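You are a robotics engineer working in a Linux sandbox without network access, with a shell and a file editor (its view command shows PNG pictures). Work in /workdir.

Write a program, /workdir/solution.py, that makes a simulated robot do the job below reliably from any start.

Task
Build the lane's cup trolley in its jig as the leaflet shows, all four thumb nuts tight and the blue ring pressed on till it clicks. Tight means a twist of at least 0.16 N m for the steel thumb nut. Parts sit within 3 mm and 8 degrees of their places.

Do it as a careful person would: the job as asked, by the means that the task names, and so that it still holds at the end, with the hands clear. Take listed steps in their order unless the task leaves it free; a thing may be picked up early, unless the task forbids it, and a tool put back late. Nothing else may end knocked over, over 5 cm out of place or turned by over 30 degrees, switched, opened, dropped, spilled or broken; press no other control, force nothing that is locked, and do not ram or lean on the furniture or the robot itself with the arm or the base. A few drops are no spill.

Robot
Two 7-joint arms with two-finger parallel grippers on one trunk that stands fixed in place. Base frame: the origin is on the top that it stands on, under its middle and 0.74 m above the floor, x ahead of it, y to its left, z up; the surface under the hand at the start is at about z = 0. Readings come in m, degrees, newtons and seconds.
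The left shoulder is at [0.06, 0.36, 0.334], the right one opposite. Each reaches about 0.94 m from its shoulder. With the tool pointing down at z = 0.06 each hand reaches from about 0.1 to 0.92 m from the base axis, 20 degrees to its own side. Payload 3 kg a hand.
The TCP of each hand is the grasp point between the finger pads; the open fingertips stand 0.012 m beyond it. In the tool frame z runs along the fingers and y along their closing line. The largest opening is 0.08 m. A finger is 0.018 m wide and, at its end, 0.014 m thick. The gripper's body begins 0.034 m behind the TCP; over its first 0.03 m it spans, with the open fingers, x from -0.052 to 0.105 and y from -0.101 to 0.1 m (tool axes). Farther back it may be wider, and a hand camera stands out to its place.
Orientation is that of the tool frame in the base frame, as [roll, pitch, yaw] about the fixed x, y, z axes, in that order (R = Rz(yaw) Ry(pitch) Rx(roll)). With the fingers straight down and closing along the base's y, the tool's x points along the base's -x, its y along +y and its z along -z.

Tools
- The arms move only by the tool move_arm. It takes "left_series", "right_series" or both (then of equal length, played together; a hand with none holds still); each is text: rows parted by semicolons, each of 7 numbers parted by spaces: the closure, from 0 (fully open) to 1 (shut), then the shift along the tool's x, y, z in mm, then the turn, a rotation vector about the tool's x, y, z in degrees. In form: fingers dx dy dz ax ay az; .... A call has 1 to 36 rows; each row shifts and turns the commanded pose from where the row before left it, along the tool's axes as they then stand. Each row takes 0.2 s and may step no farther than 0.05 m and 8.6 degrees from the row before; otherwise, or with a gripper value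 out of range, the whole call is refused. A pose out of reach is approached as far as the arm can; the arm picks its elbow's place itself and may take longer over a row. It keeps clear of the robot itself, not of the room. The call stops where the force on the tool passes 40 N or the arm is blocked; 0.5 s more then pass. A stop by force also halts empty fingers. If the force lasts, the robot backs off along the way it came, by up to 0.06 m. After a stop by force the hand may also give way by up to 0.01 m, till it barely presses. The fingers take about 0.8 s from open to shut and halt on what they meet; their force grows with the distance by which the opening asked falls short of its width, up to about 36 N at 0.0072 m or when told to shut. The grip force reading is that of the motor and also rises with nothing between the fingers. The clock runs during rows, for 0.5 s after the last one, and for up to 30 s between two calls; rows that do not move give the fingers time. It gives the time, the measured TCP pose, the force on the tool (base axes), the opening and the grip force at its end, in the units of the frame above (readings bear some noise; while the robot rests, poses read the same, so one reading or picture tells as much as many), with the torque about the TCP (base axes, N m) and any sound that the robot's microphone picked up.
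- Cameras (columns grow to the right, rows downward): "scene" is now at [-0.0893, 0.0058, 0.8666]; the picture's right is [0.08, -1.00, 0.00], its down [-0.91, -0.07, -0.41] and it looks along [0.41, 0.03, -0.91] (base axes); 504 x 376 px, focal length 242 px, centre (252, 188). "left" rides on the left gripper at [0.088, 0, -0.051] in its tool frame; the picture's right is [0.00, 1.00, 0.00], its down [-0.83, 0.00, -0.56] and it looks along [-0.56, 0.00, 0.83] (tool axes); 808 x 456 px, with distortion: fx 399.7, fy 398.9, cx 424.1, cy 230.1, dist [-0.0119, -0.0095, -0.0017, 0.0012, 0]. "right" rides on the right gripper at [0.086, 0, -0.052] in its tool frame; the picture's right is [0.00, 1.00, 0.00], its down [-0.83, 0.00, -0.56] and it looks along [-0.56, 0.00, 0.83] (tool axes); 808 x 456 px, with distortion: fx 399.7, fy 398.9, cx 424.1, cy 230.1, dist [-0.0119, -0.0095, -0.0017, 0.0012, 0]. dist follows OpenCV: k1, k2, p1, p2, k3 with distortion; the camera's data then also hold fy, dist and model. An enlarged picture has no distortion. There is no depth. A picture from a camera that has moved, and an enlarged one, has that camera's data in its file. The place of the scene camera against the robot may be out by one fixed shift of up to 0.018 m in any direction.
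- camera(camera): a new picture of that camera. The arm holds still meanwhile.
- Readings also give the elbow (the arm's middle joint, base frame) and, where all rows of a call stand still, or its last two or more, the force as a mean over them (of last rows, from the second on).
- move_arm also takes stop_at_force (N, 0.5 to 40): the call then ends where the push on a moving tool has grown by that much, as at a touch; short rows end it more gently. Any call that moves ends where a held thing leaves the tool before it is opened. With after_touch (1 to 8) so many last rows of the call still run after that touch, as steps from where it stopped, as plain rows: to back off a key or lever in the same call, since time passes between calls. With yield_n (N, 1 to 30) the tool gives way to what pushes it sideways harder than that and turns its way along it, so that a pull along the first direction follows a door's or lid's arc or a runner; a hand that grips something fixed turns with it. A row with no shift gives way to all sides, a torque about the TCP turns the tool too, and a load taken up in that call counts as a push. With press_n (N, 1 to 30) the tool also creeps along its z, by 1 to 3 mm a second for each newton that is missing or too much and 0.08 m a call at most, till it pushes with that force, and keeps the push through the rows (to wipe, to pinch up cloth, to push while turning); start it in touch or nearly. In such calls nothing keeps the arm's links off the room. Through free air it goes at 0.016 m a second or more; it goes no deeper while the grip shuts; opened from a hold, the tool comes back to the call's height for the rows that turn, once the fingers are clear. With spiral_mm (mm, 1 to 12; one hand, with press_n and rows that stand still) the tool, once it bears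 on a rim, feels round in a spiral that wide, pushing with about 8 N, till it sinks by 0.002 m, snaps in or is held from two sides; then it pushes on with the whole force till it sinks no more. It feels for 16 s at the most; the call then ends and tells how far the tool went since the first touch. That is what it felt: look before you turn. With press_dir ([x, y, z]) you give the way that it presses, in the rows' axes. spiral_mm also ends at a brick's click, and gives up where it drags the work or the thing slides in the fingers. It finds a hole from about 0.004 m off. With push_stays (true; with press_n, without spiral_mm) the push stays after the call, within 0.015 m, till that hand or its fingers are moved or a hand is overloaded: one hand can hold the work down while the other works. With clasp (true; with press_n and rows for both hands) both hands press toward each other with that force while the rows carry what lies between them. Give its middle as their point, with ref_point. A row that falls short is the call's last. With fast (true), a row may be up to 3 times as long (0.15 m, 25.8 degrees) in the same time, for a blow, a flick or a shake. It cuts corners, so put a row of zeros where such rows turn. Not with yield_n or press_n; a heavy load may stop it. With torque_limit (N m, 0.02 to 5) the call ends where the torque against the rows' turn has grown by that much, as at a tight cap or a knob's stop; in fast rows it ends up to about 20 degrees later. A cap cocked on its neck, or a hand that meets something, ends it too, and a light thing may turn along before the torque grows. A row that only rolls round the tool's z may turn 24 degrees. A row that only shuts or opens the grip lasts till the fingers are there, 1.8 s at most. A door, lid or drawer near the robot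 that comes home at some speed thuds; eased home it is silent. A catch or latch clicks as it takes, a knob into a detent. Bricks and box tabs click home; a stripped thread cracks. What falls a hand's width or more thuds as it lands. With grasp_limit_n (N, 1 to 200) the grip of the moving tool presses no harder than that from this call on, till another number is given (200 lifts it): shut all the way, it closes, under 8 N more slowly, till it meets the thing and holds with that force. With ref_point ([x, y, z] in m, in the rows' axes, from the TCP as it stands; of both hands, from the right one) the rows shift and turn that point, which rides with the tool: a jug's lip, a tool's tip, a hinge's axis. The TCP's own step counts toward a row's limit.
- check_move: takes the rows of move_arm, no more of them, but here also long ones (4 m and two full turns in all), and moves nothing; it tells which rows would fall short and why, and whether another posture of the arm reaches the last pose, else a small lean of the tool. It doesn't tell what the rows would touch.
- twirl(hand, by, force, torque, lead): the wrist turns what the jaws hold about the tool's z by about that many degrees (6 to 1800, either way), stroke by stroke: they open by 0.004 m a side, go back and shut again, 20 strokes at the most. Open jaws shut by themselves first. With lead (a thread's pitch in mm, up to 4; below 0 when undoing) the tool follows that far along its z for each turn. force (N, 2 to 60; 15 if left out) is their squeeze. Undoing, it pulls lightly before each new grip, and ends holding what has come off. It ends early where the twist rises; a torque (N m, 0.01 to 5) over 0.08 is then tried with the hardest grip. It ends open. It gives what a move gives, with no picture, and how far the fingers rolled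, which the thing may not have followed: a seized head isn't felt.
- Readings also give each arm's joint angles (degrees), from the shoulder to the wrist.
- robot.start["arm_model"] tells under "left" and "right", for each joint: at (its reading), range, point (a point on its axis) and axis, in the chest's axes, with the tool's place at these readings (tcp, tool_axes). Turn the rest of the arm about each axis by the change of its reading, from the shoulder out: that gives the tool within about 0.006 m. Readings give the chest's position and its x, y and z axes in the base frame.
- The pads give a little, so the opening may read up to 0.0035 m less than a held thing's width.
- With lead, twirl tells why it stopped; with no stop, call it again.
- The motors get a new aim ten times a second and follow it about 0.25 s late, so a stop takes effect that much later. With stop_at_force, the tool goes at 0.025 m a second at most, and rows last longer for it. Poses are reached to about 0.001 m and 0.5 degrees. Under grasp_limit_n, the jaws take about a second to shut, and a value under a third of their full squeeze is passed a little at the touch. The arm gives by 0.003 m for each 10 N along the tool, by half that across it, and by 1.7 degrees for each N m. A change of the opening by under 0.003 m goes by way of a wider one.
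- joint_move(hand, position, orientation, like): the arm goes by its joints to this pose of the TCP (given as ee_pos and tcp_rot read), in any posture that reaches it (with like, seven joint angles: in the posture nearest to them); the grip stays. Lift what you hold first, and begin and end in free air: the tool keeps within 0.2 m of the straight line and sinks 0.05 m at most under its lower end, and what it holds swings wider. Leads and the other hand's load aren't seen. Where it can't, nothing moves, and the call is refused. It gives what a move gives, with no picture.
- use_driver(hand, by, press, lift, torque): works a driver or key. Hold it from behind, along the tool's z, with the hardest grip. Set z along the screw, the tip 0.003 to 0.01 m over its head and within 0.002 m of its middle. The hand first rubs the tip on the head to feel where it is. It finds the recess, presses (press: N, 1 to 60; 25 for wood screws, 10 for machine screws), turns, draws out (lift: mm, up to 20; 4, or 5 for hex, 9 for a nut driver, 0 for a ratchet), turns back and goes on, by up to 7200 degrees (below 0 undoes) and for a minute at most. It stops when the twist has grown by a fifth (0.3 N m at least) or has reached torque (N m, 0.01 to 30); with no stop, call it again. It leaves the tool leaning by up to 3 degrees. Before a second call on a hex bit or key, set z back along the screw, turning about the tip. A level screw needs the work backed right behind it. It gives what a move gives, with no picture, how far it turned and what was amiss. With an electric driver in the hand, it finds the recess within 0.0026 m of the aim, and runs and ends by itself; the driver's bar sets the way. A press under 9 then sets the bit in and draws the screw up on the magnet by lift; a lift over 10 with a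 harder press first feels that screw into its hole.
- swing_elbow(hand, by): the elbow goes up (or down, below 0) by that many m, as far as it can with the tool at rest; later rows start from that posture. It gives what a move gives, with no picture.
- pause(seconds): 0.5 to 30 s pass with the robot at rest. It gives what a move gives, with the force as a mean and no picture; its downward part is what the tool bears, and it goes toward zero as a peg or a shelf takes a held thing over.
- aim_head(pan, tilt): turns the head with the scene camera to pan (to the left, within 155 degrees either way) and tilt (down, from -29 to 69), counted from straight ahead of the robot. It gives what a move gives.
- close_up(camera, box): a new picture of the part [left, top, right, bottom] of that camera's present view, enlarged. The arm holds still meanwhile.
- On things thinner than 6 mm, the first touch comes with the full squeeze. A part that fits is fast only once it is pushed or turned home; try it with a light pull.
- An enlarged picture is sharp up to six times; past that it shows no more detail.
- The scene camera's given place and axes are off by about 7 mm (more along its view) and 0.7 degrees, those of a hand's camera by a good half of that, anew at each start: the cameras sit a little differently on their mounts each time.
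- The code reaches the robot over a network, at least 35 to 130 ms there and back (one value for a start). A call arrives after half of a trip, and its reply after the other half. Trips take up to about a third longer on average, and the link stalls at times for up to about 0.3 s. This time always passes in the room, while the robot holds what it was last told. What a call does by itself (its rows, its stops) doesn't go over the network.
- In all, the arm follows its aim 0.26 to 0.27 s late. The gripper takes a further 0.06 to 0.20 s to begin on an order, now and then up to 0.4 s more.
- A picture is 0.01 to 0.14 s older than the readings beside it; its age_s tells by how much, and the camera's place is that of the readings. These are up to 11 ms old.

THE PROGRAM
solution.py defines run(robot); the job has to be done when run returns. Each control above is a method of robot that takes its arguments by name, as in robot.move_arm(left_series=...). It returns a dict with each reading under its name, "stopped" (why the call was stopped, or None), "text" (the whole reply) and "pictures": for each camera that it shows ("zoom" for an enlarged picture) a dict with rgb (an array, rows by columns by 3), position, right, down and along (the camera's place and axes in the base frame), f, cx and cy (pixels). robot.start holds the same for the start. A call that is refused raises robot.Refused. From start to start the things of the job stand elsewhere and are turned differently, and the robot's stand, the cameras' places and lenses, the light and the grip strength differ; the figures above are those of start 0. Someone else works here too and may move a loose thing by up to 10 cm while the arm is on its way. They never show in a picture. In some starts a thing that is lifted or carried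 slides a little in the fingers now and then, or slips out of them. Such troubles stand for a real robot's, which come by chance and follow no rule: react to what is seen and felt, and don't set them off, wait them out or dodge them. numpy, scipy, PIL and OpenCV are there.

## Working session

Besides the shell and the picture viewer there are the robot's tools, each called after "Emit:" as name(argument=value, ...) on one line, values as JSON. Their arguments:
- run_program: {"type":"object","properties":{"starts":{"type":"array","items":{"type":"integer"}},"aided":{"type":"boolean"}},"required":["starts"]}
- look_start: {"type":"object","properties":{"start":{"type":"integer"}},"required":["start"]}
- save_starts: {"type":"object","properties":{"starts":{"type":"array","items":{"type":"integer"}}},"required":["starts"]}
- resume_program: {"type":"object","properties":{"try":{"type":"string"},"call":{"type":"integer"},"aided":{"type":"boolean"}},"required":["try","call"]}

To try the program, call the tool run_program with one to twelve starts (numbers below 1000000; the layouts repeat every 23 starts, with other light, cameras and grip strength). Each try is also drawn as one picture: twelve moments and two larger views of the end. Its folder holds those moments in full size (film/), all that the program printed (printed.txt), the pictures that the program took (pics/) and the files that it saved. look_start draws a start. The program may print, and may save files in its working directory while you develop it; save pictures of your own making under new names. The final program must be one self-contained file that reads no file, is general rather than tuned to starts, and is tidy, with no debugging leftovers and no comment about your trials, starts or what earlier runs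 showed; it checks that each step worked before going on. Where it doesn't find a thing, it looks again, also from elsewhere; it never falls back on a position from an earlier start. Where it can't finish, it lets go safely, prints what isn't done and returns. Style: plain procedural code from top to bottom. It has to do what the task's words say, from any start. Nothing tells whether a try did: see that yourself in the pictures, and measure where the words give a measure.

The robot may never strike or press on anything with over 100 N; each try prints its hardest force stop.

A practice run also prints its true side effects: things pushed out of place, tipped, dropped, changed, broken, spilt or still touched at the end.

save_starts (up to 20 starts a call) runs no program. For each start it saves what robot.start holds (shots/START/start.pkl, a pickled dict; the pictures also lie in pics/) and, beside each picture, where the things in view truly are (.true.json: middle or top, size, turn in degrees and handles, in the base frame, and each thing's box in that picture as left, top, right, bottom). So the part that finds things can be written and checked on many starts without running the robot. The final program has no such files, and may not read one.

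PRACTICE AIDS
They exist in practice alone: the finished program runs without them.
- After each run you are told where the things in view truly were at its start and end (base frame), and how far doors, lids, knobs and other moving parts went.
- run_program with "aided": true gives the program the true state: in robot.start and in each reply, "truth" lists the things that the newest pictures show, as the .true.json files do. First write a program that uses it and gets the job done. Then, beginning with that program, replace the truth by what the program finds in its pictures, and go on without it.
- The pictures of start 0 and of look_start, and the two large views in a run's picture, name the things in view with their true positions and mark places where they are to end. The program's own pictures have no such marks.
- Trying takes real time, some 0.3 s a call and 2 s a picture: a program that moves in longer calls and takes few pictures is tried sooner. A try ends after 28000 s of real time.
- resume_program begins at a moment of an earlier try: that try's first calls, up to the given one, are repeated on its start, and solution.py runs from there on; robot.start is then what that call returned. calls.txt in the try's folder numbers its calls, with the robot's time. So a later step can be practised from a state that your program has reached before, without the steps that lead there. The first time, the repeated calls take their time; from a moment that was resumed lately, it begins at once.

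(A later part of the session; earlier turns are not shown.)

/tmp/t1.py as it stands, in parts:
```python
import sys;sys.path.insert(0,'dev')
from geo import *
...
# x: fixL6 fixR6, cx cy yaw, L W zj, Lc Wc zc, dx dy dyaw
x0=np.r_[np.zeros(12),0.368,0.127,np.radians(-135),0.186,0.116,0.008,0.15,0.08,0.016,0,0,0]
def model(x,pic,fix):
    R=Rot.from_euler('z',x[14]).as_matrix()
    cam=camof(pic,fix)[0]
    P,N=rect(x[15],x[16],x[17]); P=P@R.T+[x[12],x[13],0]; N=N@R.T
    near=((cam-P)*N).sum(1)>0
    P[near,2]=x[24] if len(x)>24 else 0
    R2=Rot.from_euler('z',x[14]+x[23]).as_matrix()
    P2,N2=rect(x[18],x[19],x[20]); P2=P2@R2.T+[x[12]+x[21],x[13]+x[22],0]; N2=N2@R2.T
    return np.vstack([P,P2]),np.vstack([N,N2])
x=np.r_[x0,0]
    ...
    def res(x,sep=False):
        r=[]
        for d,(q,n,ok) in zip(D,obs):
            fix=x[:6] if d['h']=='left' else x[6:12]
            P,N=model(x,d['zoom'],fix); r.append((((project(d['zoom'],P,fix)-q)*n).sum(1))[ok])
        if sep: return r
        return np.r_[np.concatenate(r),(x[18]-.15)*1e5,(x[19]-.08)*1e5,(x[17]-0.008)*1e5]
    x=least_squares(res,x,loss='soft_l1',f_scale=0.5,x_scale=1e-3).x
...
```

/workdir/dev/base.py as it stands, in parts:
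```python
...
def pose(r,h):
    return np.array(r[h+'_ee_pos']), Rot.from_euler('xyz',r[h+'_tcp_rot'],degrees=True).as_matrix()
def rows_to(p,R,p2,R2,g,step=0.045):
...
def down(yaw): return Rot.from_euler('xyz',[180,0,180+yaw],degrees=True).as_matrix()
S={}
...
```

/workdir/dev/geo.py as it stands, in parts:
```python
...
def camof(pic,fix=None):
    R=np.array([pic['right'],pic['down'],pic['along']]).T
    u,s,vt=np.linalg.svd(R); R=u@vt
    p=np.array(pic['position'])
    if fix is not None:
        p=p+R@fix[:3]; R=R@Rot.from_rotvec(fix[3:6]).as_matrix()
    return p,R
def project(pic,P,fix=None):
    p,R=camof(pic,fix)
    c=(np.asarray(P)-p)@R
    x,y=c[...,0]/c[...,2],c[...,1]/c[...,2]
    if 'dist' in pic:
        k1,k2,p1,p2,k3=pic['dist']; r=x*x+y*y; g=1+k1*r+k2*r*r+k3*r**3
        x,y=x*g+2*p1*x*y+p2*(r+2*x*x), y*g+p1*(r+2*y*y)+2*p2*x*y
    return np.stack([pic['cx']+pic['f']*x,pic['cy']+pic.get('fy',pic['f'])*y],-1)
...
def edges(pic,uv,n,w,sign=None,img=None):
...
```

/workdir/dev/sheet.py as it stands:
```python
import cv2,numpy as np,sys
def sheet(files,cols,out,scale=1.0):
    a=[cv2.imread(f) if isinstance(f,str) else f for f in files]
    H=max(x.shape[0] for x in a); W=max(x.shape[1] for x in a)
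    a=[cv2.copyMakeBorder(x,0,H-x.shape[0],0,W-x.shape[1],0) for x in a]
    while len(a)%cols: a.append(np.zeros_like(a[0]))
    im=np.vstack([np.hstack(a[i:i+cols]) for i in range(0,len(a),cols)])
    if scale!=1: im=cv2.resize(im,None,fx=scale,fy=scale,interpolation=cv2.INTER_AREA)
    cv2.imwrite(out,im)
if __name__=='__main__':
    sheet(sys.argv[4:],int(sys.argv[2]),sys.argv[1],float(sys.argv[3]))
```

View /tmp/a.png

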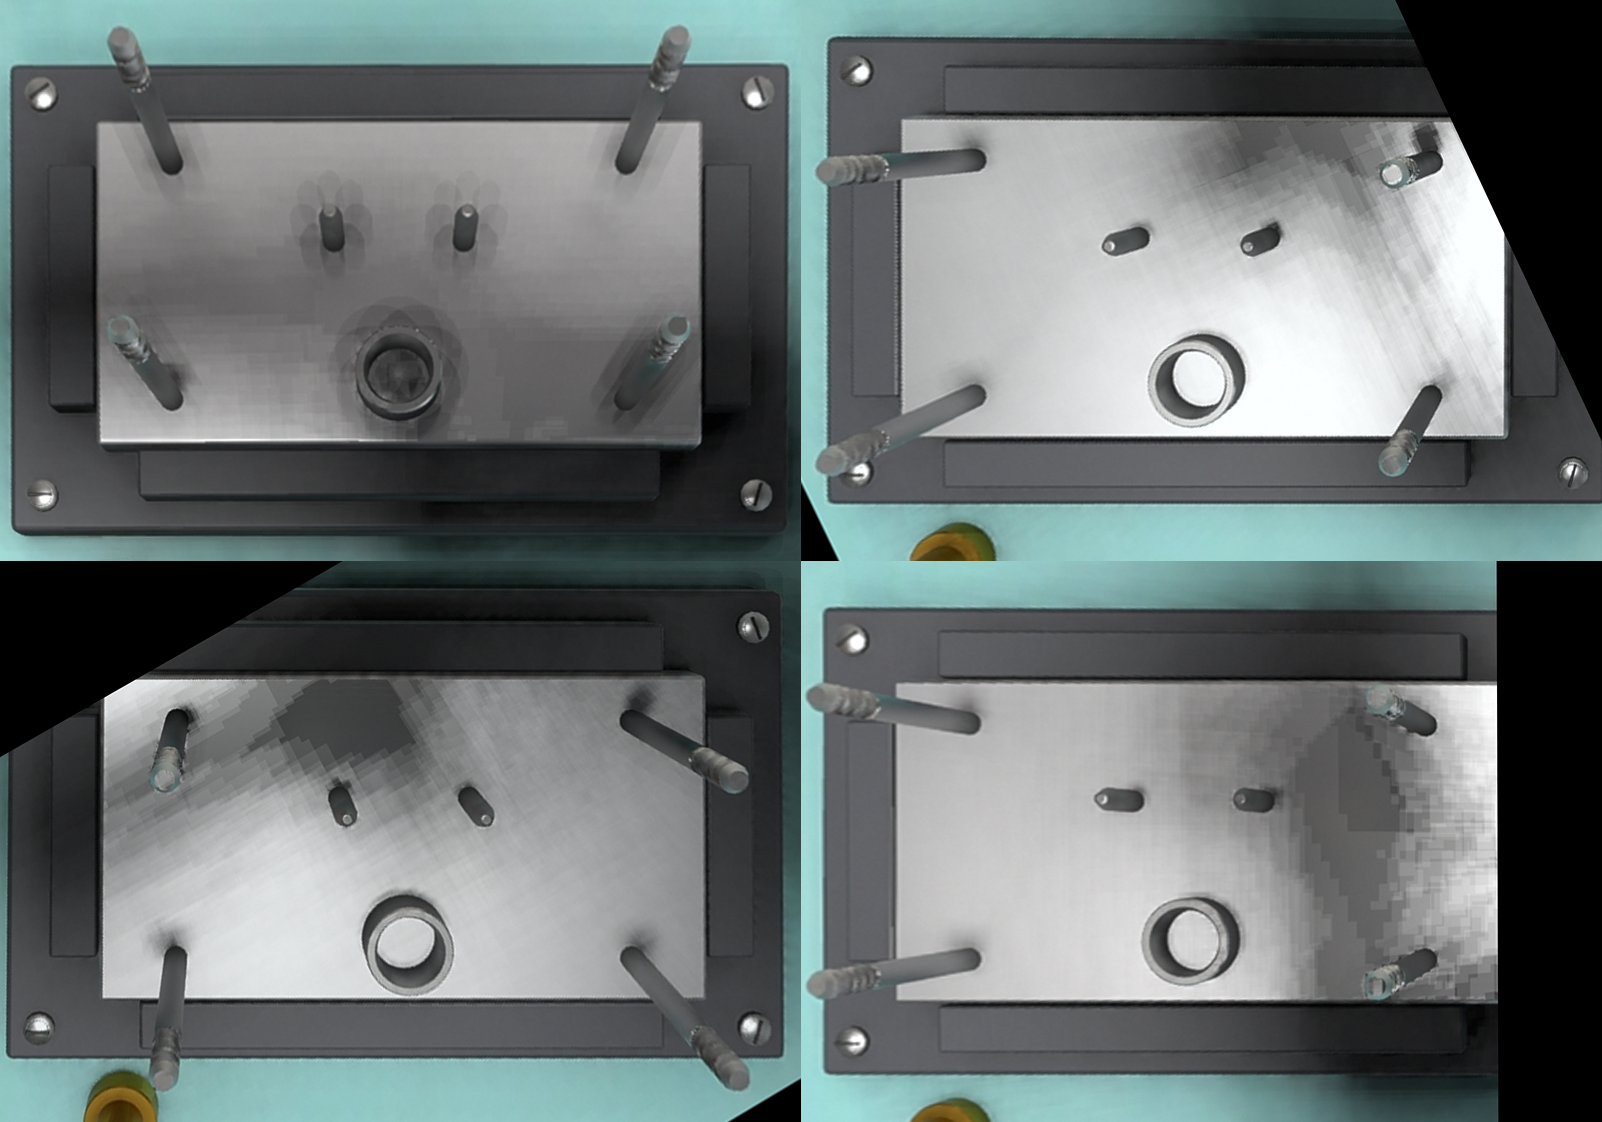

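```bash
cd /workdir; sed -i 's/0.186,0.116,0.008,0.15/0.2,0.12,0.008,0.15/; s/P\[near,2\]=x\[24\] if len(x)>24 else 0/P[near,2]=0/; s/(x\[17\]-0.008)\*1e5\]/(x[17]-0.008)*1e5,x[24]]/' /tmp/t1.py; sed -i 's/^import sys;/import numpy as np;np.set_printoptions(suppress=True,linewidth=200);import sys;/' /tmp/t1.py; python3 /tmp/t1.py | tail -4
cat >> /tmp/t1.py <<'E'
ims=[]
for d,(q,n,ok) in list(zip(D,obs))[1:11:3]:
    fix=x[:6] if d['h']=='left' else x[6:12]
    im=d['zoom']['rgb'][:,:,::-1].copy()
    uv=project(d['zoom'],model(x,d['zoom'],fix)[0],fix)
    for a,b,o in zip(uv,q,ok):
        if o: cv2.line(im,tuple(np.int32(a*16)),tuple(np.int32((a+(b-a)*10)*16)),(0,0,255),1,cv2.LINE_AA,4)
    ims.append(im)
sheet(ims,2,'/tmp/b.png')
E
python3 /tmp/t1.py >/dev/null
```

```text
    -0.19     0.76     0.  ] [0.87, 0.62, 0.56, 0.42, 0.61, 1.28, 0.84, 0.59, 1.68, 0.76, 1.31]
6 [   -1.42     5.33    -4.76    -9.08    14.05   -28.09     4.15     2.09     4.73    -6.41    -0.48   -25.45   367.13   127.54 -2329.58   202.25   121.06     8.     150.      79.99    16.95    -0.09
    -0.2      0.7      0.  ] [0.85, 0.63, 0.56, 0.39, 0.59, 1.25, 0.9, 0.6, 1.68, 0.8, 1.34]
-133.47504670896978
```

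View /tmp/b.png

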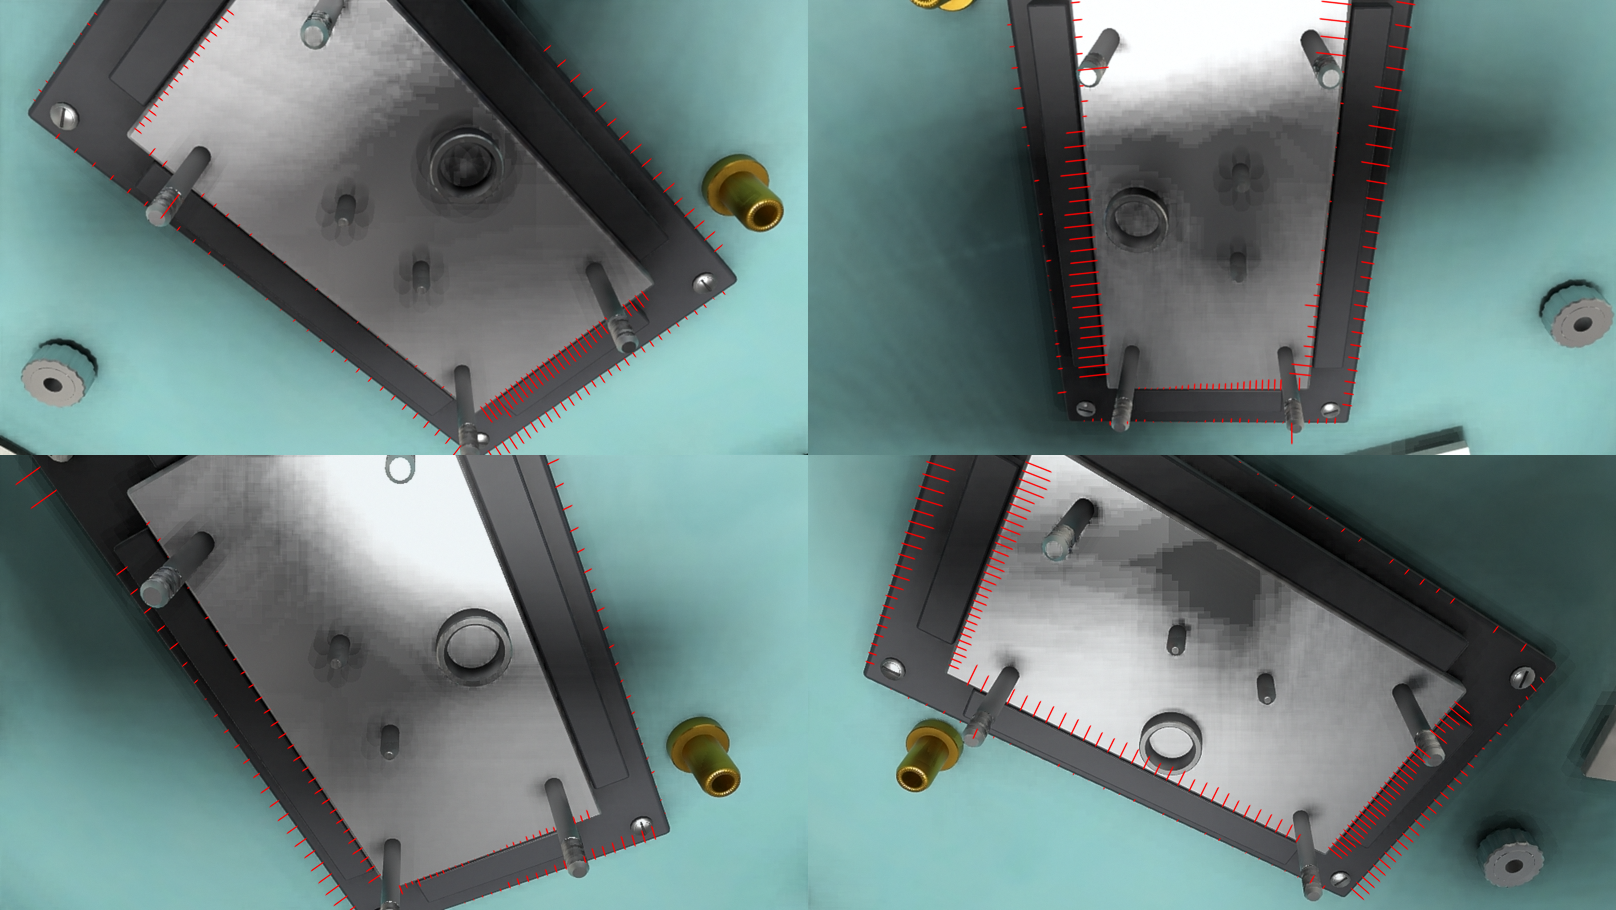

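```bash
cd /workdir; cat > /tmp/t2.py <<'E'
import sys;sys.path.insert(0,'dev')
from geo import *
np.set_printoptions(suppress=True,linewidth=200,precision=2)
D=pickle.load(open('runs/005_start0/jigviews.pkl','rb'))
x=np.load('/tmp/x.npy')
def rect(L,W,z,n=30):
    s=np.linspace(-.9,.9,n); P=[];N=[]
    for sg in (1,-1):
        P+= [np.c_[s*L/2,np.full(n,sg*W/2),np.full(n,z)],np.c_[np.full(n,sg*L/2),s*W/2,np.full(n,z)]]
        N+= [np.tile([0,sg,0],(n,1)),np.tile([sg,0,0],(n,1))]
    return np.vstack(P),np.vstack(N).astype(float)
def model(c,yaw,dims,cam):
    R=Rot.from_euler('z',yaw).as_matrix()
    P,N=rect(dims[0],dims[1],0.008);P2,N2=rect(.15,.08,dims[2])
    P=np.vstack([P,P2])@R.T+[c[0],c[1],0]; N=np.vstack([N,N2])@R.T
    near=((cam-P)*N).sum(1)>0
    return P,N,near
obs=[]
dims=[.202,.121,.016]
for d in D:
    pic=d['zoom']; fix=(x[:6] if d['h']=='left' else x[6:12]).copy()
    for w in (6,4,3,2):
        P,N,near=model(x[12:14],x[14],dims,camof(pic)[0]); uv=project(pic,P,fix)
        T=np.cross(N,[0,0,1]); tt=project(pic,P+T*1e-4,fix)-uv; tt/=np.linalg.norm(tt,axis=1)[:,None]
        n=np.c_[-tt[:,1],tt[:,0]]; n*=np.sign(((project(pic,P+N*1e-4,fix)-uv)*n).sum(1))[:,None]
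        q,s=edges(pic,uv,n,w,np.r_[np.ones(120),-np.ones(120)][:,None]); ok=(s>4); ok[:120]&=~near[:120]
        f0=fix.copy()
        sol=least_squares(lambda f:np.r_[((project(pic,P,f)-q)*n).sum(1)[ok],(f-f0)*10],fix,loss='soft_l1',f_scale=.3,x_scale=1e-3); fix=sol.x
    ok&=np.abs(((project(pic,P,fix)-q)*n).sum(1))<1
    obs.append((q,n,ok))
    print(d['h'],fix*1000,np.median(np.abs(sol.fun)).round(2),ok.sum())
def fit(extra):
    def res(y,sep=False):
        r=[]
        for d,(q,n,ok) in zip(D,obs):
            k=0 if d['h']=='left' else 1
            pic=dict(d['zoom']); fix=y[6*k:6*k+6]
            pic['f']=pic['f']*(1+y[18+k])
            P,N,near=model(y[12:14],y[14],y[15:18],camof(pic)[0])
            if k: P=(P-[.368,.127,0])@Rot.from_rotvec(y[23:26]).as_matrix().T+[.368,.127,0]+y[20:23]
            P=(P-[.368,.127,0])@Rot.from_rotvec([y[26],y[27],0]).as_matrix().T+[.368,.127,0]
            r.append((((project(pic,P,fix)-q)*n).sum(1))[ok])
        if sep: return r
        w=np.full(10,1e5); w[extra]=10
        return np.r_[np.concatenate(r),y[18:]*w,(y[14]+np.radians(135))*1e4]
    y=least_squares(res,np.r_[x[:15],dims,np.zeros(10)],loss='soft_l1',f_scale=.5,x_scale=1e-3).x
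    print(extra,y*1000,np.array([np.median(np.abs(r)) for r in res(y,True)]))
for e in ([],[0,1],[2,3,4,5,6,7],[0,1,2,3,4,5,6,7,8,9]): fit(e)
E
python3 /tmp/t2.py
```

```text
left [ -0.85   3.15  -6.01 -11.27  11.81 -28.18] 0.29 150
left [ -0.98   4.32  -3.78 -11.38  11.48 -29.3 ] 0.44 132
left [ -2.08   4.25  -3.79 -12.99  15.92 -26.08] 0.56 140
left [ -5.33   3.37  -4.25 -15.1   24.74 -20.64] 0.19 174
left [ -3.34   2.36  -5.78 -17.84  21.58 -25.2 ] 0.43 119
left [  0.6    3.44  -3.79 -14.43  10.27 -32.21] 0.53 133
right [  4.35   1.99   4.15  -5.42   0.43 -22.49] 0.46 141
right [  4.61   0.08   6.04 -14.09  -1.   -27.08] 0.42 124
right [  2.76   2.98   5.93  -3.95   6.44 -20.55] 0.26 155
right [ -0.03   1.26   4.76  -8.66  10.33 -19.86] 0.23 197
right [  0.65   3.39   5.75  -0.64   9.46 -21.47] 0.37 137
[] [    0.18     6.47    -4.2     -4.22     4.49    -3.67     4.48     4.52     4.88     2.45    -7.27     1.     367.27   128.08 -2356.17   202.04   120.88    16.93     0.      -0.      -0.02    -1.15
    -0.       0.       0.       0.       0.       0.  ] [0.62 0.25 0.53 0.3  0.5  0.33 0.6  0.29 0.37 0.21 0.7 ]
[0, 1] [    0.18     6.48    -4.19    -4.21     4.5     -3.66     4.46     4.51     5.09     2.45    -7.24     1.03   367.27   128.08 -2356.17   202.05   120.88    16.93    -0.04    -0.91    -0.02    -1.15
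    -0.       0.       0.       0.       0.       0.  ] [0.62 0.25 0.54 0.3  0.51 0.33 0.59 0.29 0.38 0.22 0.72]
[2, 3, 4, 5, 6, 7] [    0.31     6.74    -4.26    -3.3      4.15    -3.77     3.72     0.42    10.6      1.53    -1.67   -12.28   367.31   128.14 -2356.18   202.07   120.92    16.98    -0.      -0.      -0.12    -1.27
    -6.8      3.64     2.82    14.9      0.      -0.  ] [0.57 0.26 0.58 0.31 0.57 0.28 0.53 0.34 0.6  0.27 0.37]
[0, 1, 2, 3, 4, 5, 6, 7, 8, 9] [    0.06     6.76    -3.88    -3.14     4.91    -3.33     3.69    -0.5     12.24     1.25    -1.7    -11.83   367.32   128.1  -2356.18   202.03   120.87    16.91    -1.04    -1.8     -0.12    -1.26
    -8.23     0.3      1.46    14.48     3.43     1.53] [0.38 0.24 0.58 0.28 0.56 0.31 0.53 0.3  0.61 0.27 0.37]
```

```bash
cd /workdir; cat >> /tmp/t2.py <<'E'
from sheet import sheet
ims=[]
def circ(c,r): 
    a=np.linspace(0,2*np.pi,40); return np.c_[c[0]+r*np.cos(a),c[1]+r*np.sin(a),np.full(40,c[2])]
for i in (8,10,0):
    d=D[i]; pic=d['zoom']; q,n,ok=obs[i]
    y=np.array([0.18,6.47,-4.2,-4.22,4.49,-3.67] if d['h']=='left' else [4.48,4.52,4.88,2.45,-7.27,1.])/1000
    c=np.array([.3673,.1275]); yaw=np.radians(-135)
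    P,N,near=model(c,yaw,[.202,.121,.016],camof(pic)[0])
    fix=least_squares(lambda f:np.r_[((project(pic,P,f)-q)*n).sum(1)[ok],(f-y)*100],y,loss='soft_l1',f_scale=.3,x_scale=1e-3).x
    K=2
    im=cv2.resize(pic['rgb'][:,:,::-1],None,fx=K,fy=K,interpolation=cv2.INTER_CUBIC)
    R=Rot.from_euler('z',yaw).as_matrix()
    cs=[]
    for sx in (1,-1):
        for sy in (1,-1): cs+=[circ((sx*.056,sy*.029,.016),.003),circ((sx*.056,sy*.029,.059),.002)]
        cs+=[circ((sx*.016,.010,.016),.0025),circ((sx*.016,.01,.028),.001)]
    cs+=[circ((0,-.024,.016),.0105),circ((0,-.024,.022),.0105),circ((0,-.024,.022),.0078)]
    for C in cs:
        uv=(project(pic,C@R.T+[c[0],c[1],0],fix)+.5)*K-.5
        cv2.polylines(im,[np.int32(uv*16)],True,(0,0,255),1,cv2.LINE_AA,4)
    ims.append(im[:,300:1300])
sheet(ims[:2],2,'/tmp/a.png')
E
sed -i 's/^for e in .*//' /tmp/t2.py; python3 /tmp/t2.py >/dev/null
```

```text
(no output)
```

View /tmp/a.png

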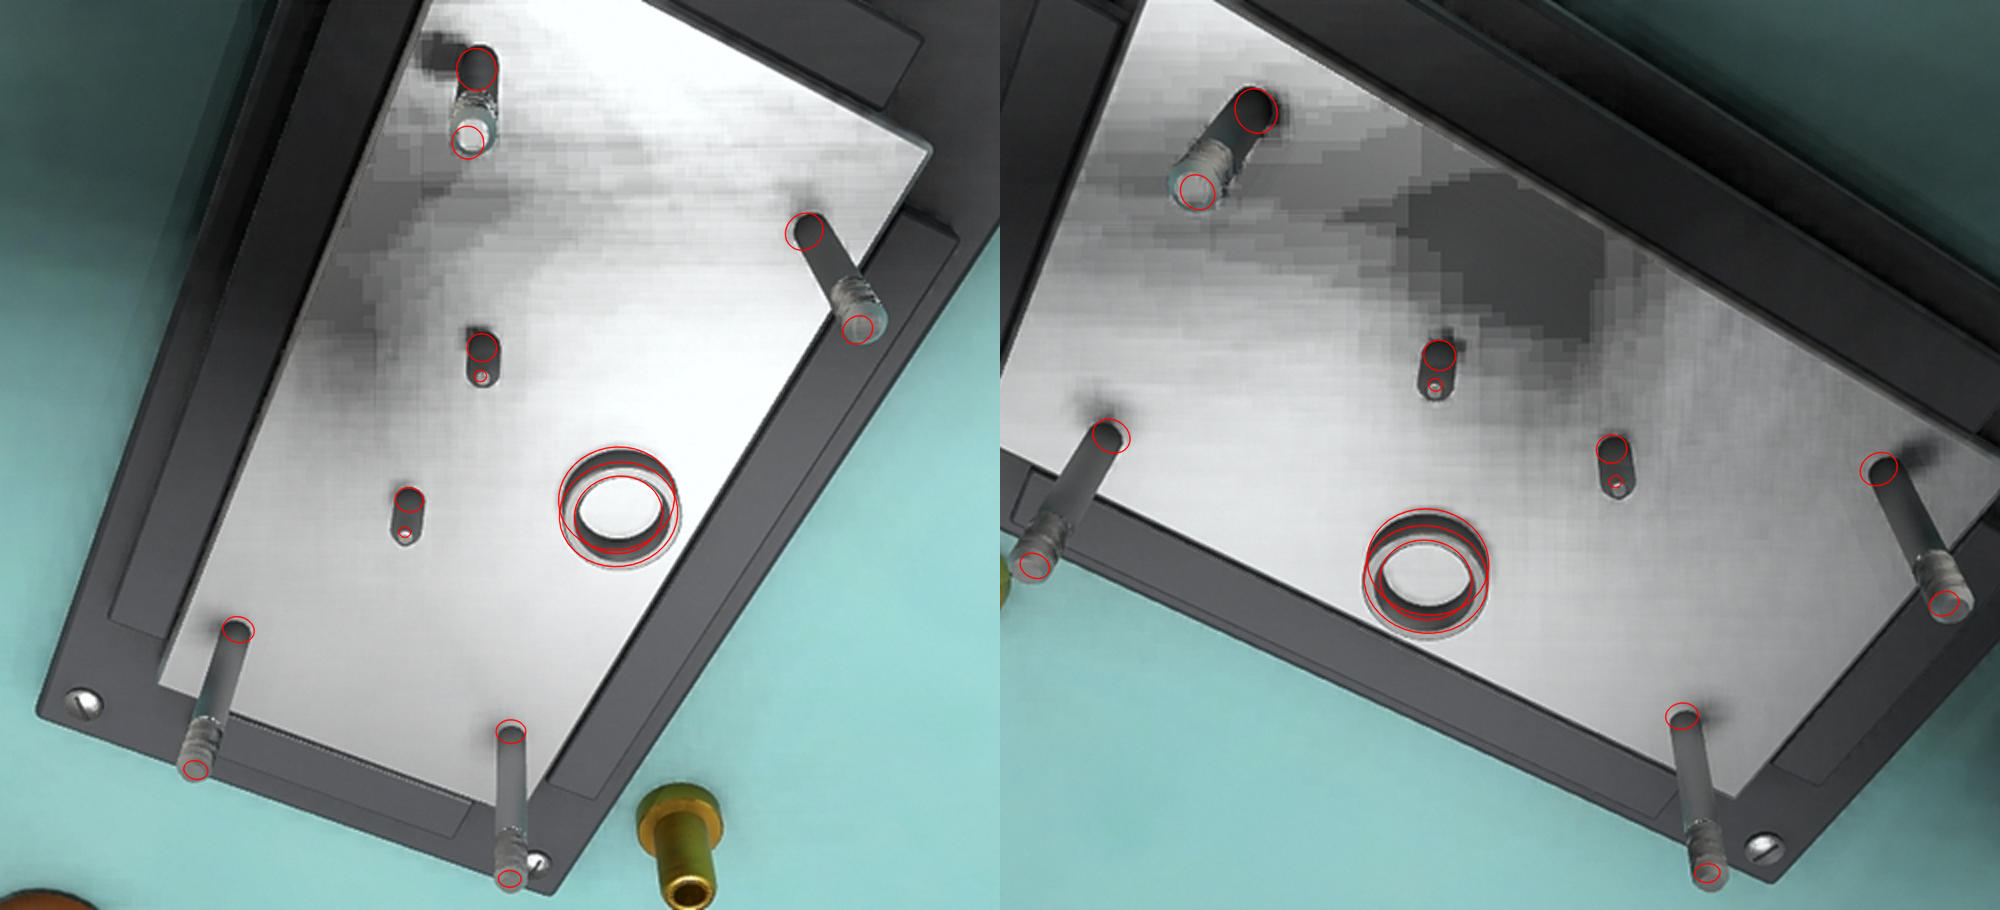

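```bash
cd /workdir
cat dev/base.py > solution.py; cat >> solution.py <<'E'
C=np.array([0.3677,0.1273,0]); JY=-135
def jig(x,y,z): return C+Rot.from_euler('z',JY,degrees=True).apply([x,y,z])
def brief(r,h):
    extra=[l for l in r['text'].split('\n') if not l.startswith(('t:','left_','right_','chest','head','left joints','right joints'))]
    print('   t',r['t'],r[h+'_ee_pos'],r[h+'_tcp_rot'],'F',r[h+'_force'],'T',r[h+'_torque'],'w',r[h+'_grip_width'],r[h+'_grasp_force'],extra)
def mv(robot,h,p2,yaw,g,step=0.045,**k):
    p,R=pose(S['r'],h)
    S['r']=r=robot.move_arm(**{h+'_series':rows_to(p,R,np.array(p2,float),down(yaw),g,step)},**k); brief(r,h); return r
def still(robot,h,g,n=1,**k):
    S['r']=r=robot.move_arm(**{h+'_series':';'.join(['%.3f 0 0 0 0 0 0'%g]*n)},**k); brief(r,h); return r
def hand(robot,h): robot.close_up(camera=h,box=[224,230,624,456])
def pickplace(robot,h,name,P,yaw,width,gz,Q,yaw2,ztouch,zend,press=10,spiral=4):
    print('==',name)
    g=max(0,1-(width+0.016)/0.08)
    mv(robot,h,[P[0],P[1],0.11],yaw,g)
    mv(robot,h,[P[0],P[1],gz],yaw,g,0.02)
    still(robot,h,1)
    mv(robot,h,[P[0],P[1],0.11],yaw,1,0.02)
    mv(robot,h,[Q[0],Q[1],0.11],yaw2,1)
    mv(robot,h,[Q[0],Q[1],ztouch+gz+0.004],yaw2,1,0.02)
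    hand(robot,h)
    print('touch at',ztouch+gz,'end at',zend+gz)
    still(robot,h,1,10,press_n=press,spiral_mm=spiral)
    hand(robot,h)
    g=1-(width+0.006)/0.08
    still(robot,h,max(0,g))
    p=pose(S['r'],h)[0]
    mv(robot,h,[p[0],p[1],0.11],yaw2,max(0,g),0.02)
def run(robot):
    S['r']=robot.start
    mv(robot,'right',[0.57,0.09,0.43],0,0)
    mv(robot,'right',[0.30,-0.25,0.43],0,0)
    h='left'
    mv(robot,h,[0.48,0.3,0.2],-60,0)
    pickplace(robot,h,'clamp',[0.489,0.301],-60,0.016,0.0185,jig(0,.01,0),-135,0.028,0.016)
    pickplace(robot,h,'tag',[0.509,0.127],-135-45,0.014,0.020,jig(0,-.025,0),-45,0.022,0.016)
    pickplace(robot,h,'bush',[0.585,0.338],-45,0.012,0.022,jig(-.0563,.0294,0),-45,0.059,0.016)
    pickplace(robot,h,'bush',[0.595,0.255],-45,0.012,0.022,jig(.0563,.0294,0),-45,0.059,0.016)
    pickplace(robot,h,'wheel',[0.514,0.218],-45,0.032,0.015,jig(-.0563,.0294,0),-135,0.042,0.021)
    robot.camera(camera='left')
E
```

```text
(no output)
```

Emit:
run_program(starts=[0], aided=true)

```text
start 0: the program ran to its end; ended at 111 s after 59 calls; force stops 0; side effects: none; picture: runs/006_start0/film.png
truly, at the start (base frame, m): brass bush middle [0.585, 0.338, 0.013], turned -147.0 degrees; guide wheel middle [0.514, 0.218, 0.007], turned 15.0 degrees; guide wheel middle [0.286, 0.39, 0.007], turned -33.0 degrees; brass bush middle [0.595, 0.255, 0.013], turned -30.0 degrees; guide wheel middle [0.389, 0.324, 0.007], turned -100.0 degrees; guide wheel middle [0.555, 0.398, 0.007], turned -110.0 degrees; belt clamp middle [0.489, 0.301, 0.008], turned 120.0 degrees; sensor tag middle [0.509, 0.127, 0.01], turned -87.0 degrees; trolley deck middle [0.303, -0.076, 0.018], turned -115.0 degrees; steel thumb nut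 middle [0.075, 0.105, 0.007], turned -80.0 degrees; steel thumb nut middle [0.196, 0.062, 0.007], turned 2.0 degrees; steel thumb nut middle [0.262, 0.033, 0.007], turned -58.0 degrees; cup ring middle [0.198, 0.277, 0.011], turned 103.0 degrees; leaflet middle [0.572, -0.077, 0.133], turned -135.0 degrees; trolley chassis middle [0.368, 0.127, 0.034], turned -135.0 degrees
truly, at the end (base frame, m): brass bush middle [0.428, 0.145, 0.029], turned -156.0 degrees; guide wheel middle [0.428, 0.145, 0.029], turned -76.0 degrees; brass bush middle [0.363, 0.232, 0.013], turned -42.0 degrees; guide wheel middle [0.286, 0.39, 0.007], turned -33.0 degrees; brass bush middle [0.348, 0.066, 0.029], turned -25.0 degrees; guide wheel middle [0.389, 0.324, 0.007], turned -100.0 degrees; guide wheel middle [0.555, 0.398, 0.007], turned -110.0 degrees; belt clamp middle [0.375, 0.12, 0.024], turned 45.0 degrees; sensor tag middle [0.351, 0.143, 0.026], turned 50.0 degrees; trolley deck middle [0.303, -0.076, 0.018], turned -115.0 degrees; steel thumb nut middle [0.075, 0.105, 0.007], turned -80.0 degrees; steel thumb nut middle [0.196, 0.062, 0.007], turned 2.0 degrees; steel thumb nut middle [0.436, -0.002, 0.007], turned -12.0 degrees; steel thumb nut middle [0.262, 0.033, 0.007], turned -58.0 degrees; cup ring middle [0.198, 0.277, 0.011], turned 103.0 degrees; trolley chassis middle [0.368, 0.127, 0.034], turned -135.0 degrees
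  t 68.4 [0.5948, 0.2559, 0.1101] [-179.7, -0.2, 135.2] F [-0.3, -0.1, -0.5] T [0.02, -0.02, 0.01] w 0.0276 0.1 []
   t 69.9 [0.5972, 0.2548, 0.022] [179.8, 0.1, 134.7] F [0.8, -0.9, 0.0] T [-0.03, -0.01, 0.03] w 0.0276 0.0 []
   t 70.9 [0.597, 0.2549, 0.0219] [179.8, 0.1, 134.7] F [0.0, -0.7, -0.3] T [0.0, -0.04, -0.01] w 0.0107 36.4 []
   t 72.5 [0.5942, 0.2547, 0.1089] [180.0, 0.0, 135.3] F [0.2, 0.5, -0.6] T [0.01, 0.02, 0.01] w 0.0109 36.1 []
   t 74.4 [0.3461, 0.0669, 0.1106] [180.0, 0.0, 135.2] F [0.2, 1.0, 0.1] T [-0.02, 0.03, -0.01] w 0.0109 35.9 []
   t 75.4 [0.3516, 0.0669, 0.0857] [-179.9, 0.0, 134.7] F [0.6, 0.3, -0.4] T [0.03, 0.02, -0.01] w 0.0109 35.9 []
touch at 0.08099999999999999 end at 0.038
   t 87.2 [0.3486, 0.0657, 0.038] [179.9, 0.5, 134.9] F [0.0, 0.1, -0.7] T [0.0, 0.0, 0.02] w 0.0109 36.2 ['the left tool went since the first touch: [-0.0024, -0.0005, 0.0]', 'stopped in row 10 (left hand): it sank and bears again, or is held from two sides; the commanded pose is now the measured one']
   t 88.5 [0.3486, 0.0657, 0.038] [179.9, 0.5, 134.9] F [0.2, -0.9, -0.1] T [0.0, 0.05, 0.0] w 0.0176 0.0 []
   t 89.8 [0.3472, 0.0658, 0.1103] [-180.0, 0.0, 134.9] F [0.3, 0.8, 0.0] T [0.01, 0.03, 0.01] w 0.0176 0.0 []
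== wheel
   t 91.8 [0.5163, 0.2198, 0.1105] [-180.0, -0.1, 134.9] F [0.2, -0.2, 0.0] T [0.0, -0.02, 0.0] w 0.0477 0.0 []
   t 93.4 [0.5119, 0.2168, 0.0143] [180.0, -0.1, 135.2] F [0.5, 0.2, -0.4] T [0.01, 0.0, -0.02] w 0.0477 0.0 []
   t 94.4 [0.512, 0.2168, 0.0145] [180.0, -0.1, 135.3] F [-0.5, 0.0, -0.7] T [-0.02, 0.01, -0.02] w 0.0308 35.9 []
   t 96.0 [0.5142, 0.2172, 0.1092] [-180.0, 0.0, 134.9] F [0.2, 0.5, -0.4] T [0.0, -0.02, 0.01] w 0.0308 35.8 []
   t 98.9 [0.4285, 0.148, 0.1105] [179.8, 0.0, 45.5] F [-0.1, 0.1, -0.3] T [0.01, 0.02, -0.01] w 0.0308 35.9 []
   t 100.1 [0.428, 0.1471, 0.0601] [179.9, 0.0, 44.5] F [-0.1, 0.4, 0.3] T [-0.01, 0.0, 0.0] w 0.0308 35.6 []
touch at 0.057 end at 0.036000000000000004
   t 109.0 [0.4279, 0.1449, 0.0362] [179.9, -0.1, 44.8] F [1.1, 1.2, 0.2] T [0.03, 0.0, 0.0] w 0.0308 36.4 ['the left tool went since the first touch: [-0.0011, -0.0018, 0.0]', 'stopped in row 10 (left hand): it sank and bears again, or is held from two sides; the commanded pose is now the measured one']
   t 110.0 [0.4278, 0.1449, 0.0361] [179.9, -0.1, 44.8] F [0.8, 0.4, 0.3] T [0.04, -0.03, 0.0] w 0.0381 0.0 []
   t 111.4 [0.4275, 0.1445, 0.109] [179.9, -0.1, 44.8] F [0.0, 0.5, 0.4] T [-0.01, -0.03, 0.0] w 0.0381 0.1 []
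```

```bash
cd /workdir; cat runs/006_start0/printed.txt; python3 dev/sheet.py /tmp/a.png 3 0.7 runs/006_start0/pics/*zoom.png $(ls runs/006_start0/pics/*left.png | tail -1)
```

```text
   t 1.4 [0.5702, 0.0891, 0.4297] [180.0, 0.0, -180.0] F [0.2, -0.1, -0.9] T [0.02, -0.01, -0.02] w 0.0797 0.0 []
   t 4.1 [0.2997, -0.2476, 0.4282] [179.8, 0.1, 180.0] F [-0.3, -0.9, -0.6] T [0.0, 0.01, -0.01] w 0.0797 0.1 []
   t 6.5 [0.4801, 0.3002, 0.1998] [179.8, 0.1, 120.0] F [-0.5, -0.6, -0.3] T [0.01, 0.01, -0.01] w 0.0801 0.1 []
== clamp
   t 7.6 [0.488, 0.3037, 0.111] [-179.9, 0.0, 120.1] F [-0.2, -0.8, -0.1] T [-0.03, 0.04, 0.02] w 0.0318 0.1 []
   t 9.2 [0.4886, 0.2991, 0.019] [-179.9, 0.0, 120.0] F [0.2, -0.4, 0.2] T [0.01, 0.01, -0.01] w 0.0318 0.1 []
   t 10.4 [0.4885, 0.2992, 0.0191] [-179.9, 0.0, 120.0] F [-0.5, -0.6, 0.0] T [-0.02, 0.0, -0.02] w 0.0151 36.2 []
   t 12.1 [0.49, 0.2997, 0.109] [-179.9, 0.0, 120.0] F [0.6, -0.5, 0.7] T [-0.03, 0.0, -0.02] w 0.0151 35.7 []
   t 14.7 [0.3746, 0.1199, 0.1096] [-180.0, 0.2, 45.1] F [-0.1, 0.4, 0.3] T [-0.02, 0.01, -0.02] w 0.0151 36.3 []
   t 15.9 [0.374, 0.1215, 0.0502] [-179.7, -0.3, 44.7] F [0.1, 0.4, -0.1] T [0.0, 0.04, -0.02] w 0.0151 36.2 []
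touch at 0.0465 end at 0.0345
   t 19.7 [0.3738, 0.1205, 0.035] [-179.9, -0.1, 45.2] F [-0.3, 0.1, 0.0] T [-0.02, 0.02, 0.01] w 0.0151 36.0 ['the left tool went since the first touch: [-0.0004, -0.0011, -0.0139]', 'stopped in row 10 (left hand): it sank and bears again, or is held from two sides; the commanded pose is now the measured one']
   t 20.8 [0.3739, 0.1204, 0.0352] [-179.9, -0.1, 45.2] F [0.1, -0.9, 1.5] T [0.05, 0.03, 0.0] w 0.0218 0.0 []
   t 22.1 [0.372, 0.1207, 0.1097] [-179.9, 0.0, 45.2] F [-0.2, -1.0, 0.5] T [0.05, -0.02, 0.04] w 0.0223 0.1 []
== tag
   t 23.9 [0.5103, 0.1283, 0.1118] [179.9, 0.1, -0.3] F [-0.5, 0.4, -0.7] T [-0.01, 0.01, 0.01] w 0.0302 0.1 []
   t 25.4 [0.5087, 0.125, 0.0194] [180.0, -0.2, -0.1] F [-1.2, -0.4, 0.5] T [-0.04, -0.03, 0.02] w 0.0302 0.1 []
   t 26.4 [0.5085, 0.1253, 0.0193] [180.0, -0.2, 0.0] F [0.3, 0.1, 0.3] T [0.01, 0.01, 0.05] w 0.0126 35.8 []
   t 28.0 [0.5108, 0.1257, 0.1088] [179.9, 0.1, 0.0] F [0.5, -0.6, 0.1] T [0.0, -0.03, -0.01] w 0.0125 35.8 []
   t 32.0 [0.3502, 0.1453, 0.111] [-179.8, -0.2, 134.9] F [0.1, 1.2, 0.3] T [-0.01, 0.02, 0.01] w 0.0125 36.1 []
   t 33.3 [0.3504, 0.1456, 0.0454] [179.8, 0.2, 134.8] F [-0.4, 0.0, -1.4] T [-0.02, -0.02, -0.01] w 0.0125 36.4 []
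touch at 0.041999999999999996 end at 0.036000000000000004
   t 40.0 [0.3511, 0.1425, 0.0355] [179.8, -0.4, 135.9] F [-0.3, 1.2, 0.0] T [0.03, -0.02, 0.01] w 0.0125 36.2 ['the left tool went since the first touch: [0.0002, -0.0028, 0.0001]', 'stopped in row 10 (left hand): it sank and bears again, or is held from two sides; the commanded pose is now the measured one']
   t 41.2 [0.3511, 0.1425, 0.0355] [179.8, -0.4, 135.9] F [0.5, -0.2, -0.1] T [0.01, -0.01, 0.02] w 0.0194 0.0 []
   t 42.6 [0.351, 0.1427, 0.1111] [179.9, 0.0, 134.8] F [0.7, -0.5, -0.8] T [-0.01, -0.02, 0.01] w 0.0194 0.2 []
== bush
   t 44.7 [0.5853, 0.3397, 0.1096] [-179.9, -0.1, 135.2] F [0.7, 1.1, 0.0] T [0.02, -0.01, 0.0] w 0.0276 0.1 []
   t 46.3 [0.5849, 0.3362, 0.0202] [180.0, -0.1, 135.2] F [0.2, -0.6, 0.1] T [-0.01, -0.02, 0.02] w 0.0276 0.0 []
   t 47.4 [0.5847, 0.3362, 0.0202] [180.0, -0.1, 135.2] F [0.3, 0.2, 1.1] T [0.02, 0.0, 0.03] w 0.0111 36.2 []
   t 49.0 [0.584, 0.3384, 0.1091] [-180.0, 0.0, 134.7] F [0.2, 0.3, 0.0] T [-0.04, 0.02, -0.04] w 0.0111 35.9 []
   t 50.8 [0.4308, 0.1434, 0.1106] [-179.9, 0.1, 134.7] F [-0.4, 0.2, -0.2] T [-0.01, 0.02, -0.03] w 0.0111 36.2 []
   t 51.7 [0.4268, 0.1469, 0.0855] [-179.9, 0.1, 135.2] F [-0.5, 0.3, 0.1] T [-0.01, 0.06, -0.01] w 0.0111 36.1 []
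touch at 0.08099999999999999 end at 0.038
   t 64.1 [0.4291, 0.1461, 0.036] [179.9, -0.2, 135.4] F [-1.6, 0.8, 1.3] T [0.01, -0.03, -0.02] w 0.0109 35.7 ['the left tool went since the first touch: [0.0014, -0.0002, 0.0]', 'stopped in row 10 (left hand): it sank and bears again, or is held from two sides; the commanded pose is now the measured one']
   t 65.4 [0.4291, 0.1461, 0.036] [179.9, -0.1, 135.4] F [-0.2, -0.2, 0.0] T [0.02, 0.03, 0.0] w 0.0178 0.1 []
   t 66.8 [0.4285, 0.1457, 0.1106] [179.9, 0.0, 134.9] F [-1.9, 0.3, -0.2] T [-0.02, -0.01, 0.03] w 0.0178 0.0 []
== bush
   t 68.4 [0.5948, 0.2559, 0.1101] [-179.7, -0.2, 135.2] F [-0.3, -0.1, -0.5] T [0.02, -0.02, 0.01] w 0.0276 0.1 []
   t 69.9 [0.5972, 0.2548, 0.022] [179.8, 0.1, 134.7] F [0.8, -0.9, 0.0] T [-0.03, -0.01, 0.03] w 0.0276 0.0 []
   t 70.9 [0.597, 0.2549, 0.0219] [179.8, 0.1, 134.7] F [0.0, -0.7, -0.3] T [0.0, -0.04, -0.01] w 0.0107 36.4 []
   t 72.5 [0.5942, 0.2547, 0.1089] [180.0, 0.0, 135.3] F [0.2, 0.5, -0.6] T [0.01, 0.02, 0.01] w 0.0109 36.1 []
   t 74.4 [0.3461, 0.0669, 0.1106] [180.0, 0.0, 135.2] F [0.2, 1.0, 0.1] T [-0.02, 0.03, -0.01] w 0.0109 35.9 []
   t 75.4 [0.3516, 0.0669, 0.0857] [-179.9, 0.0, 134.7] F [0.6, 0.3, -0.4] T [0.03, 0.02, -0.01] w 0.0109 35.9 []
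touch at 0.08099999999999999 end at 0.038
   t 87.2 [0.3486, 0.0657, 0.038] [179.9, 0.5, 134.9] F [0.0, 0.1, -0.7] T [0.0, 0.0, 0.02] w 0.0109 36.2 ['the left tool went since the first touch: [-0.0024, -0.0005, 0.0]', 'stopped in row 10 (left hand): it sank and bears again, or is held from two sides; the commanded pose is now the measured one']
   t 88.5 [0.3486, 0.0657, 0.038] [179.9, 0.5, 134.9] F [0.2, -0.9, -0.1] T [0.0, 0.05, 0.0] w 0.0176 0.0 []
   t 89.8 [0.3472, 0.0658, 0.1103] [-180.0, 0.0, 134.9] F [0.3, 0.8, 0.0] T [0.01, 0.03, 0.01] w 0.0176 0.0 []
== wheel
   t 91.8 [0.5163, 0.2198, 0.1105] [-180.0, -0.1, 134.9] F [0.2, -0.2, 0.0] T [0.0, -0.02, 0.0] w 0.0477 0.0 []
   t 93.4 [0.5119, 0.2168, 0.0143] [180.0, -0.1, 135.2] F [0.5, 0.2, -0.4] T [0.01, 0.0, -0.02] w 0.0477 0.0 []
   t 94.4 [0.512, 0.2168, 0.0145] [180.0, -0.1, 135.3] F [-0.5, 0.0, -0.7] T [-0.02, 0.01, -0.02] w 0.0308 35.9 []
   t 96.0 [0.5142, 0.2172, 0.1092] [-180.0, 0.0, 134.9] F [0.2, 0.5, -0.4] T [0.0, -0.02, 0.01] w 0.0308 35.8 []
   t 98.9 [0.4285, 0.148, 0.1105] [179.8, 0.0, 45.5] F [-0.1, 0.1, -0.3] T [0.01, 0.02, -0.01] w 0.0308 35.9 []
   t 100.1 [0.428, 0.1471, 0.0601] [179.9, 0.0, 44.5] F [-0.1, 0.4, 0.3] T [-0.01, 0.0, 0.0] w 0.0308 35.6 []
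touch at 0.057 end at 0.036000000000000004
   t 109.0 [0.4279, 0.1449, 0.0362] [179.9, -0.1, 44.8] F [1.1, 1.2, 0.2] T [0.03, 0.0, 0.0] w 0.0308 36.4 ['the left tool went since the first touch: [-0.0011, -0.0018, 0.0]', 'stopped in row 10 (left hand): it sank and bears again, or is held from two sides; the commanded pose is now the measured one']
   t 110.0 [0.4278, 0.1449, 0.0361] [179.9, -0.1, 44.8] F [0.8, 0.4, 0.3] T [0.04, -0.03, 0.0] w 0.0381 0.0 []
   t 111.4 [0.4275, 0.1445, 0.109] [179.9, -0.1, 44.8] F [0.0, 0.5, 0.4] T [-0.01, -0.03, 0.0] w 0.0381 0.1 []
```

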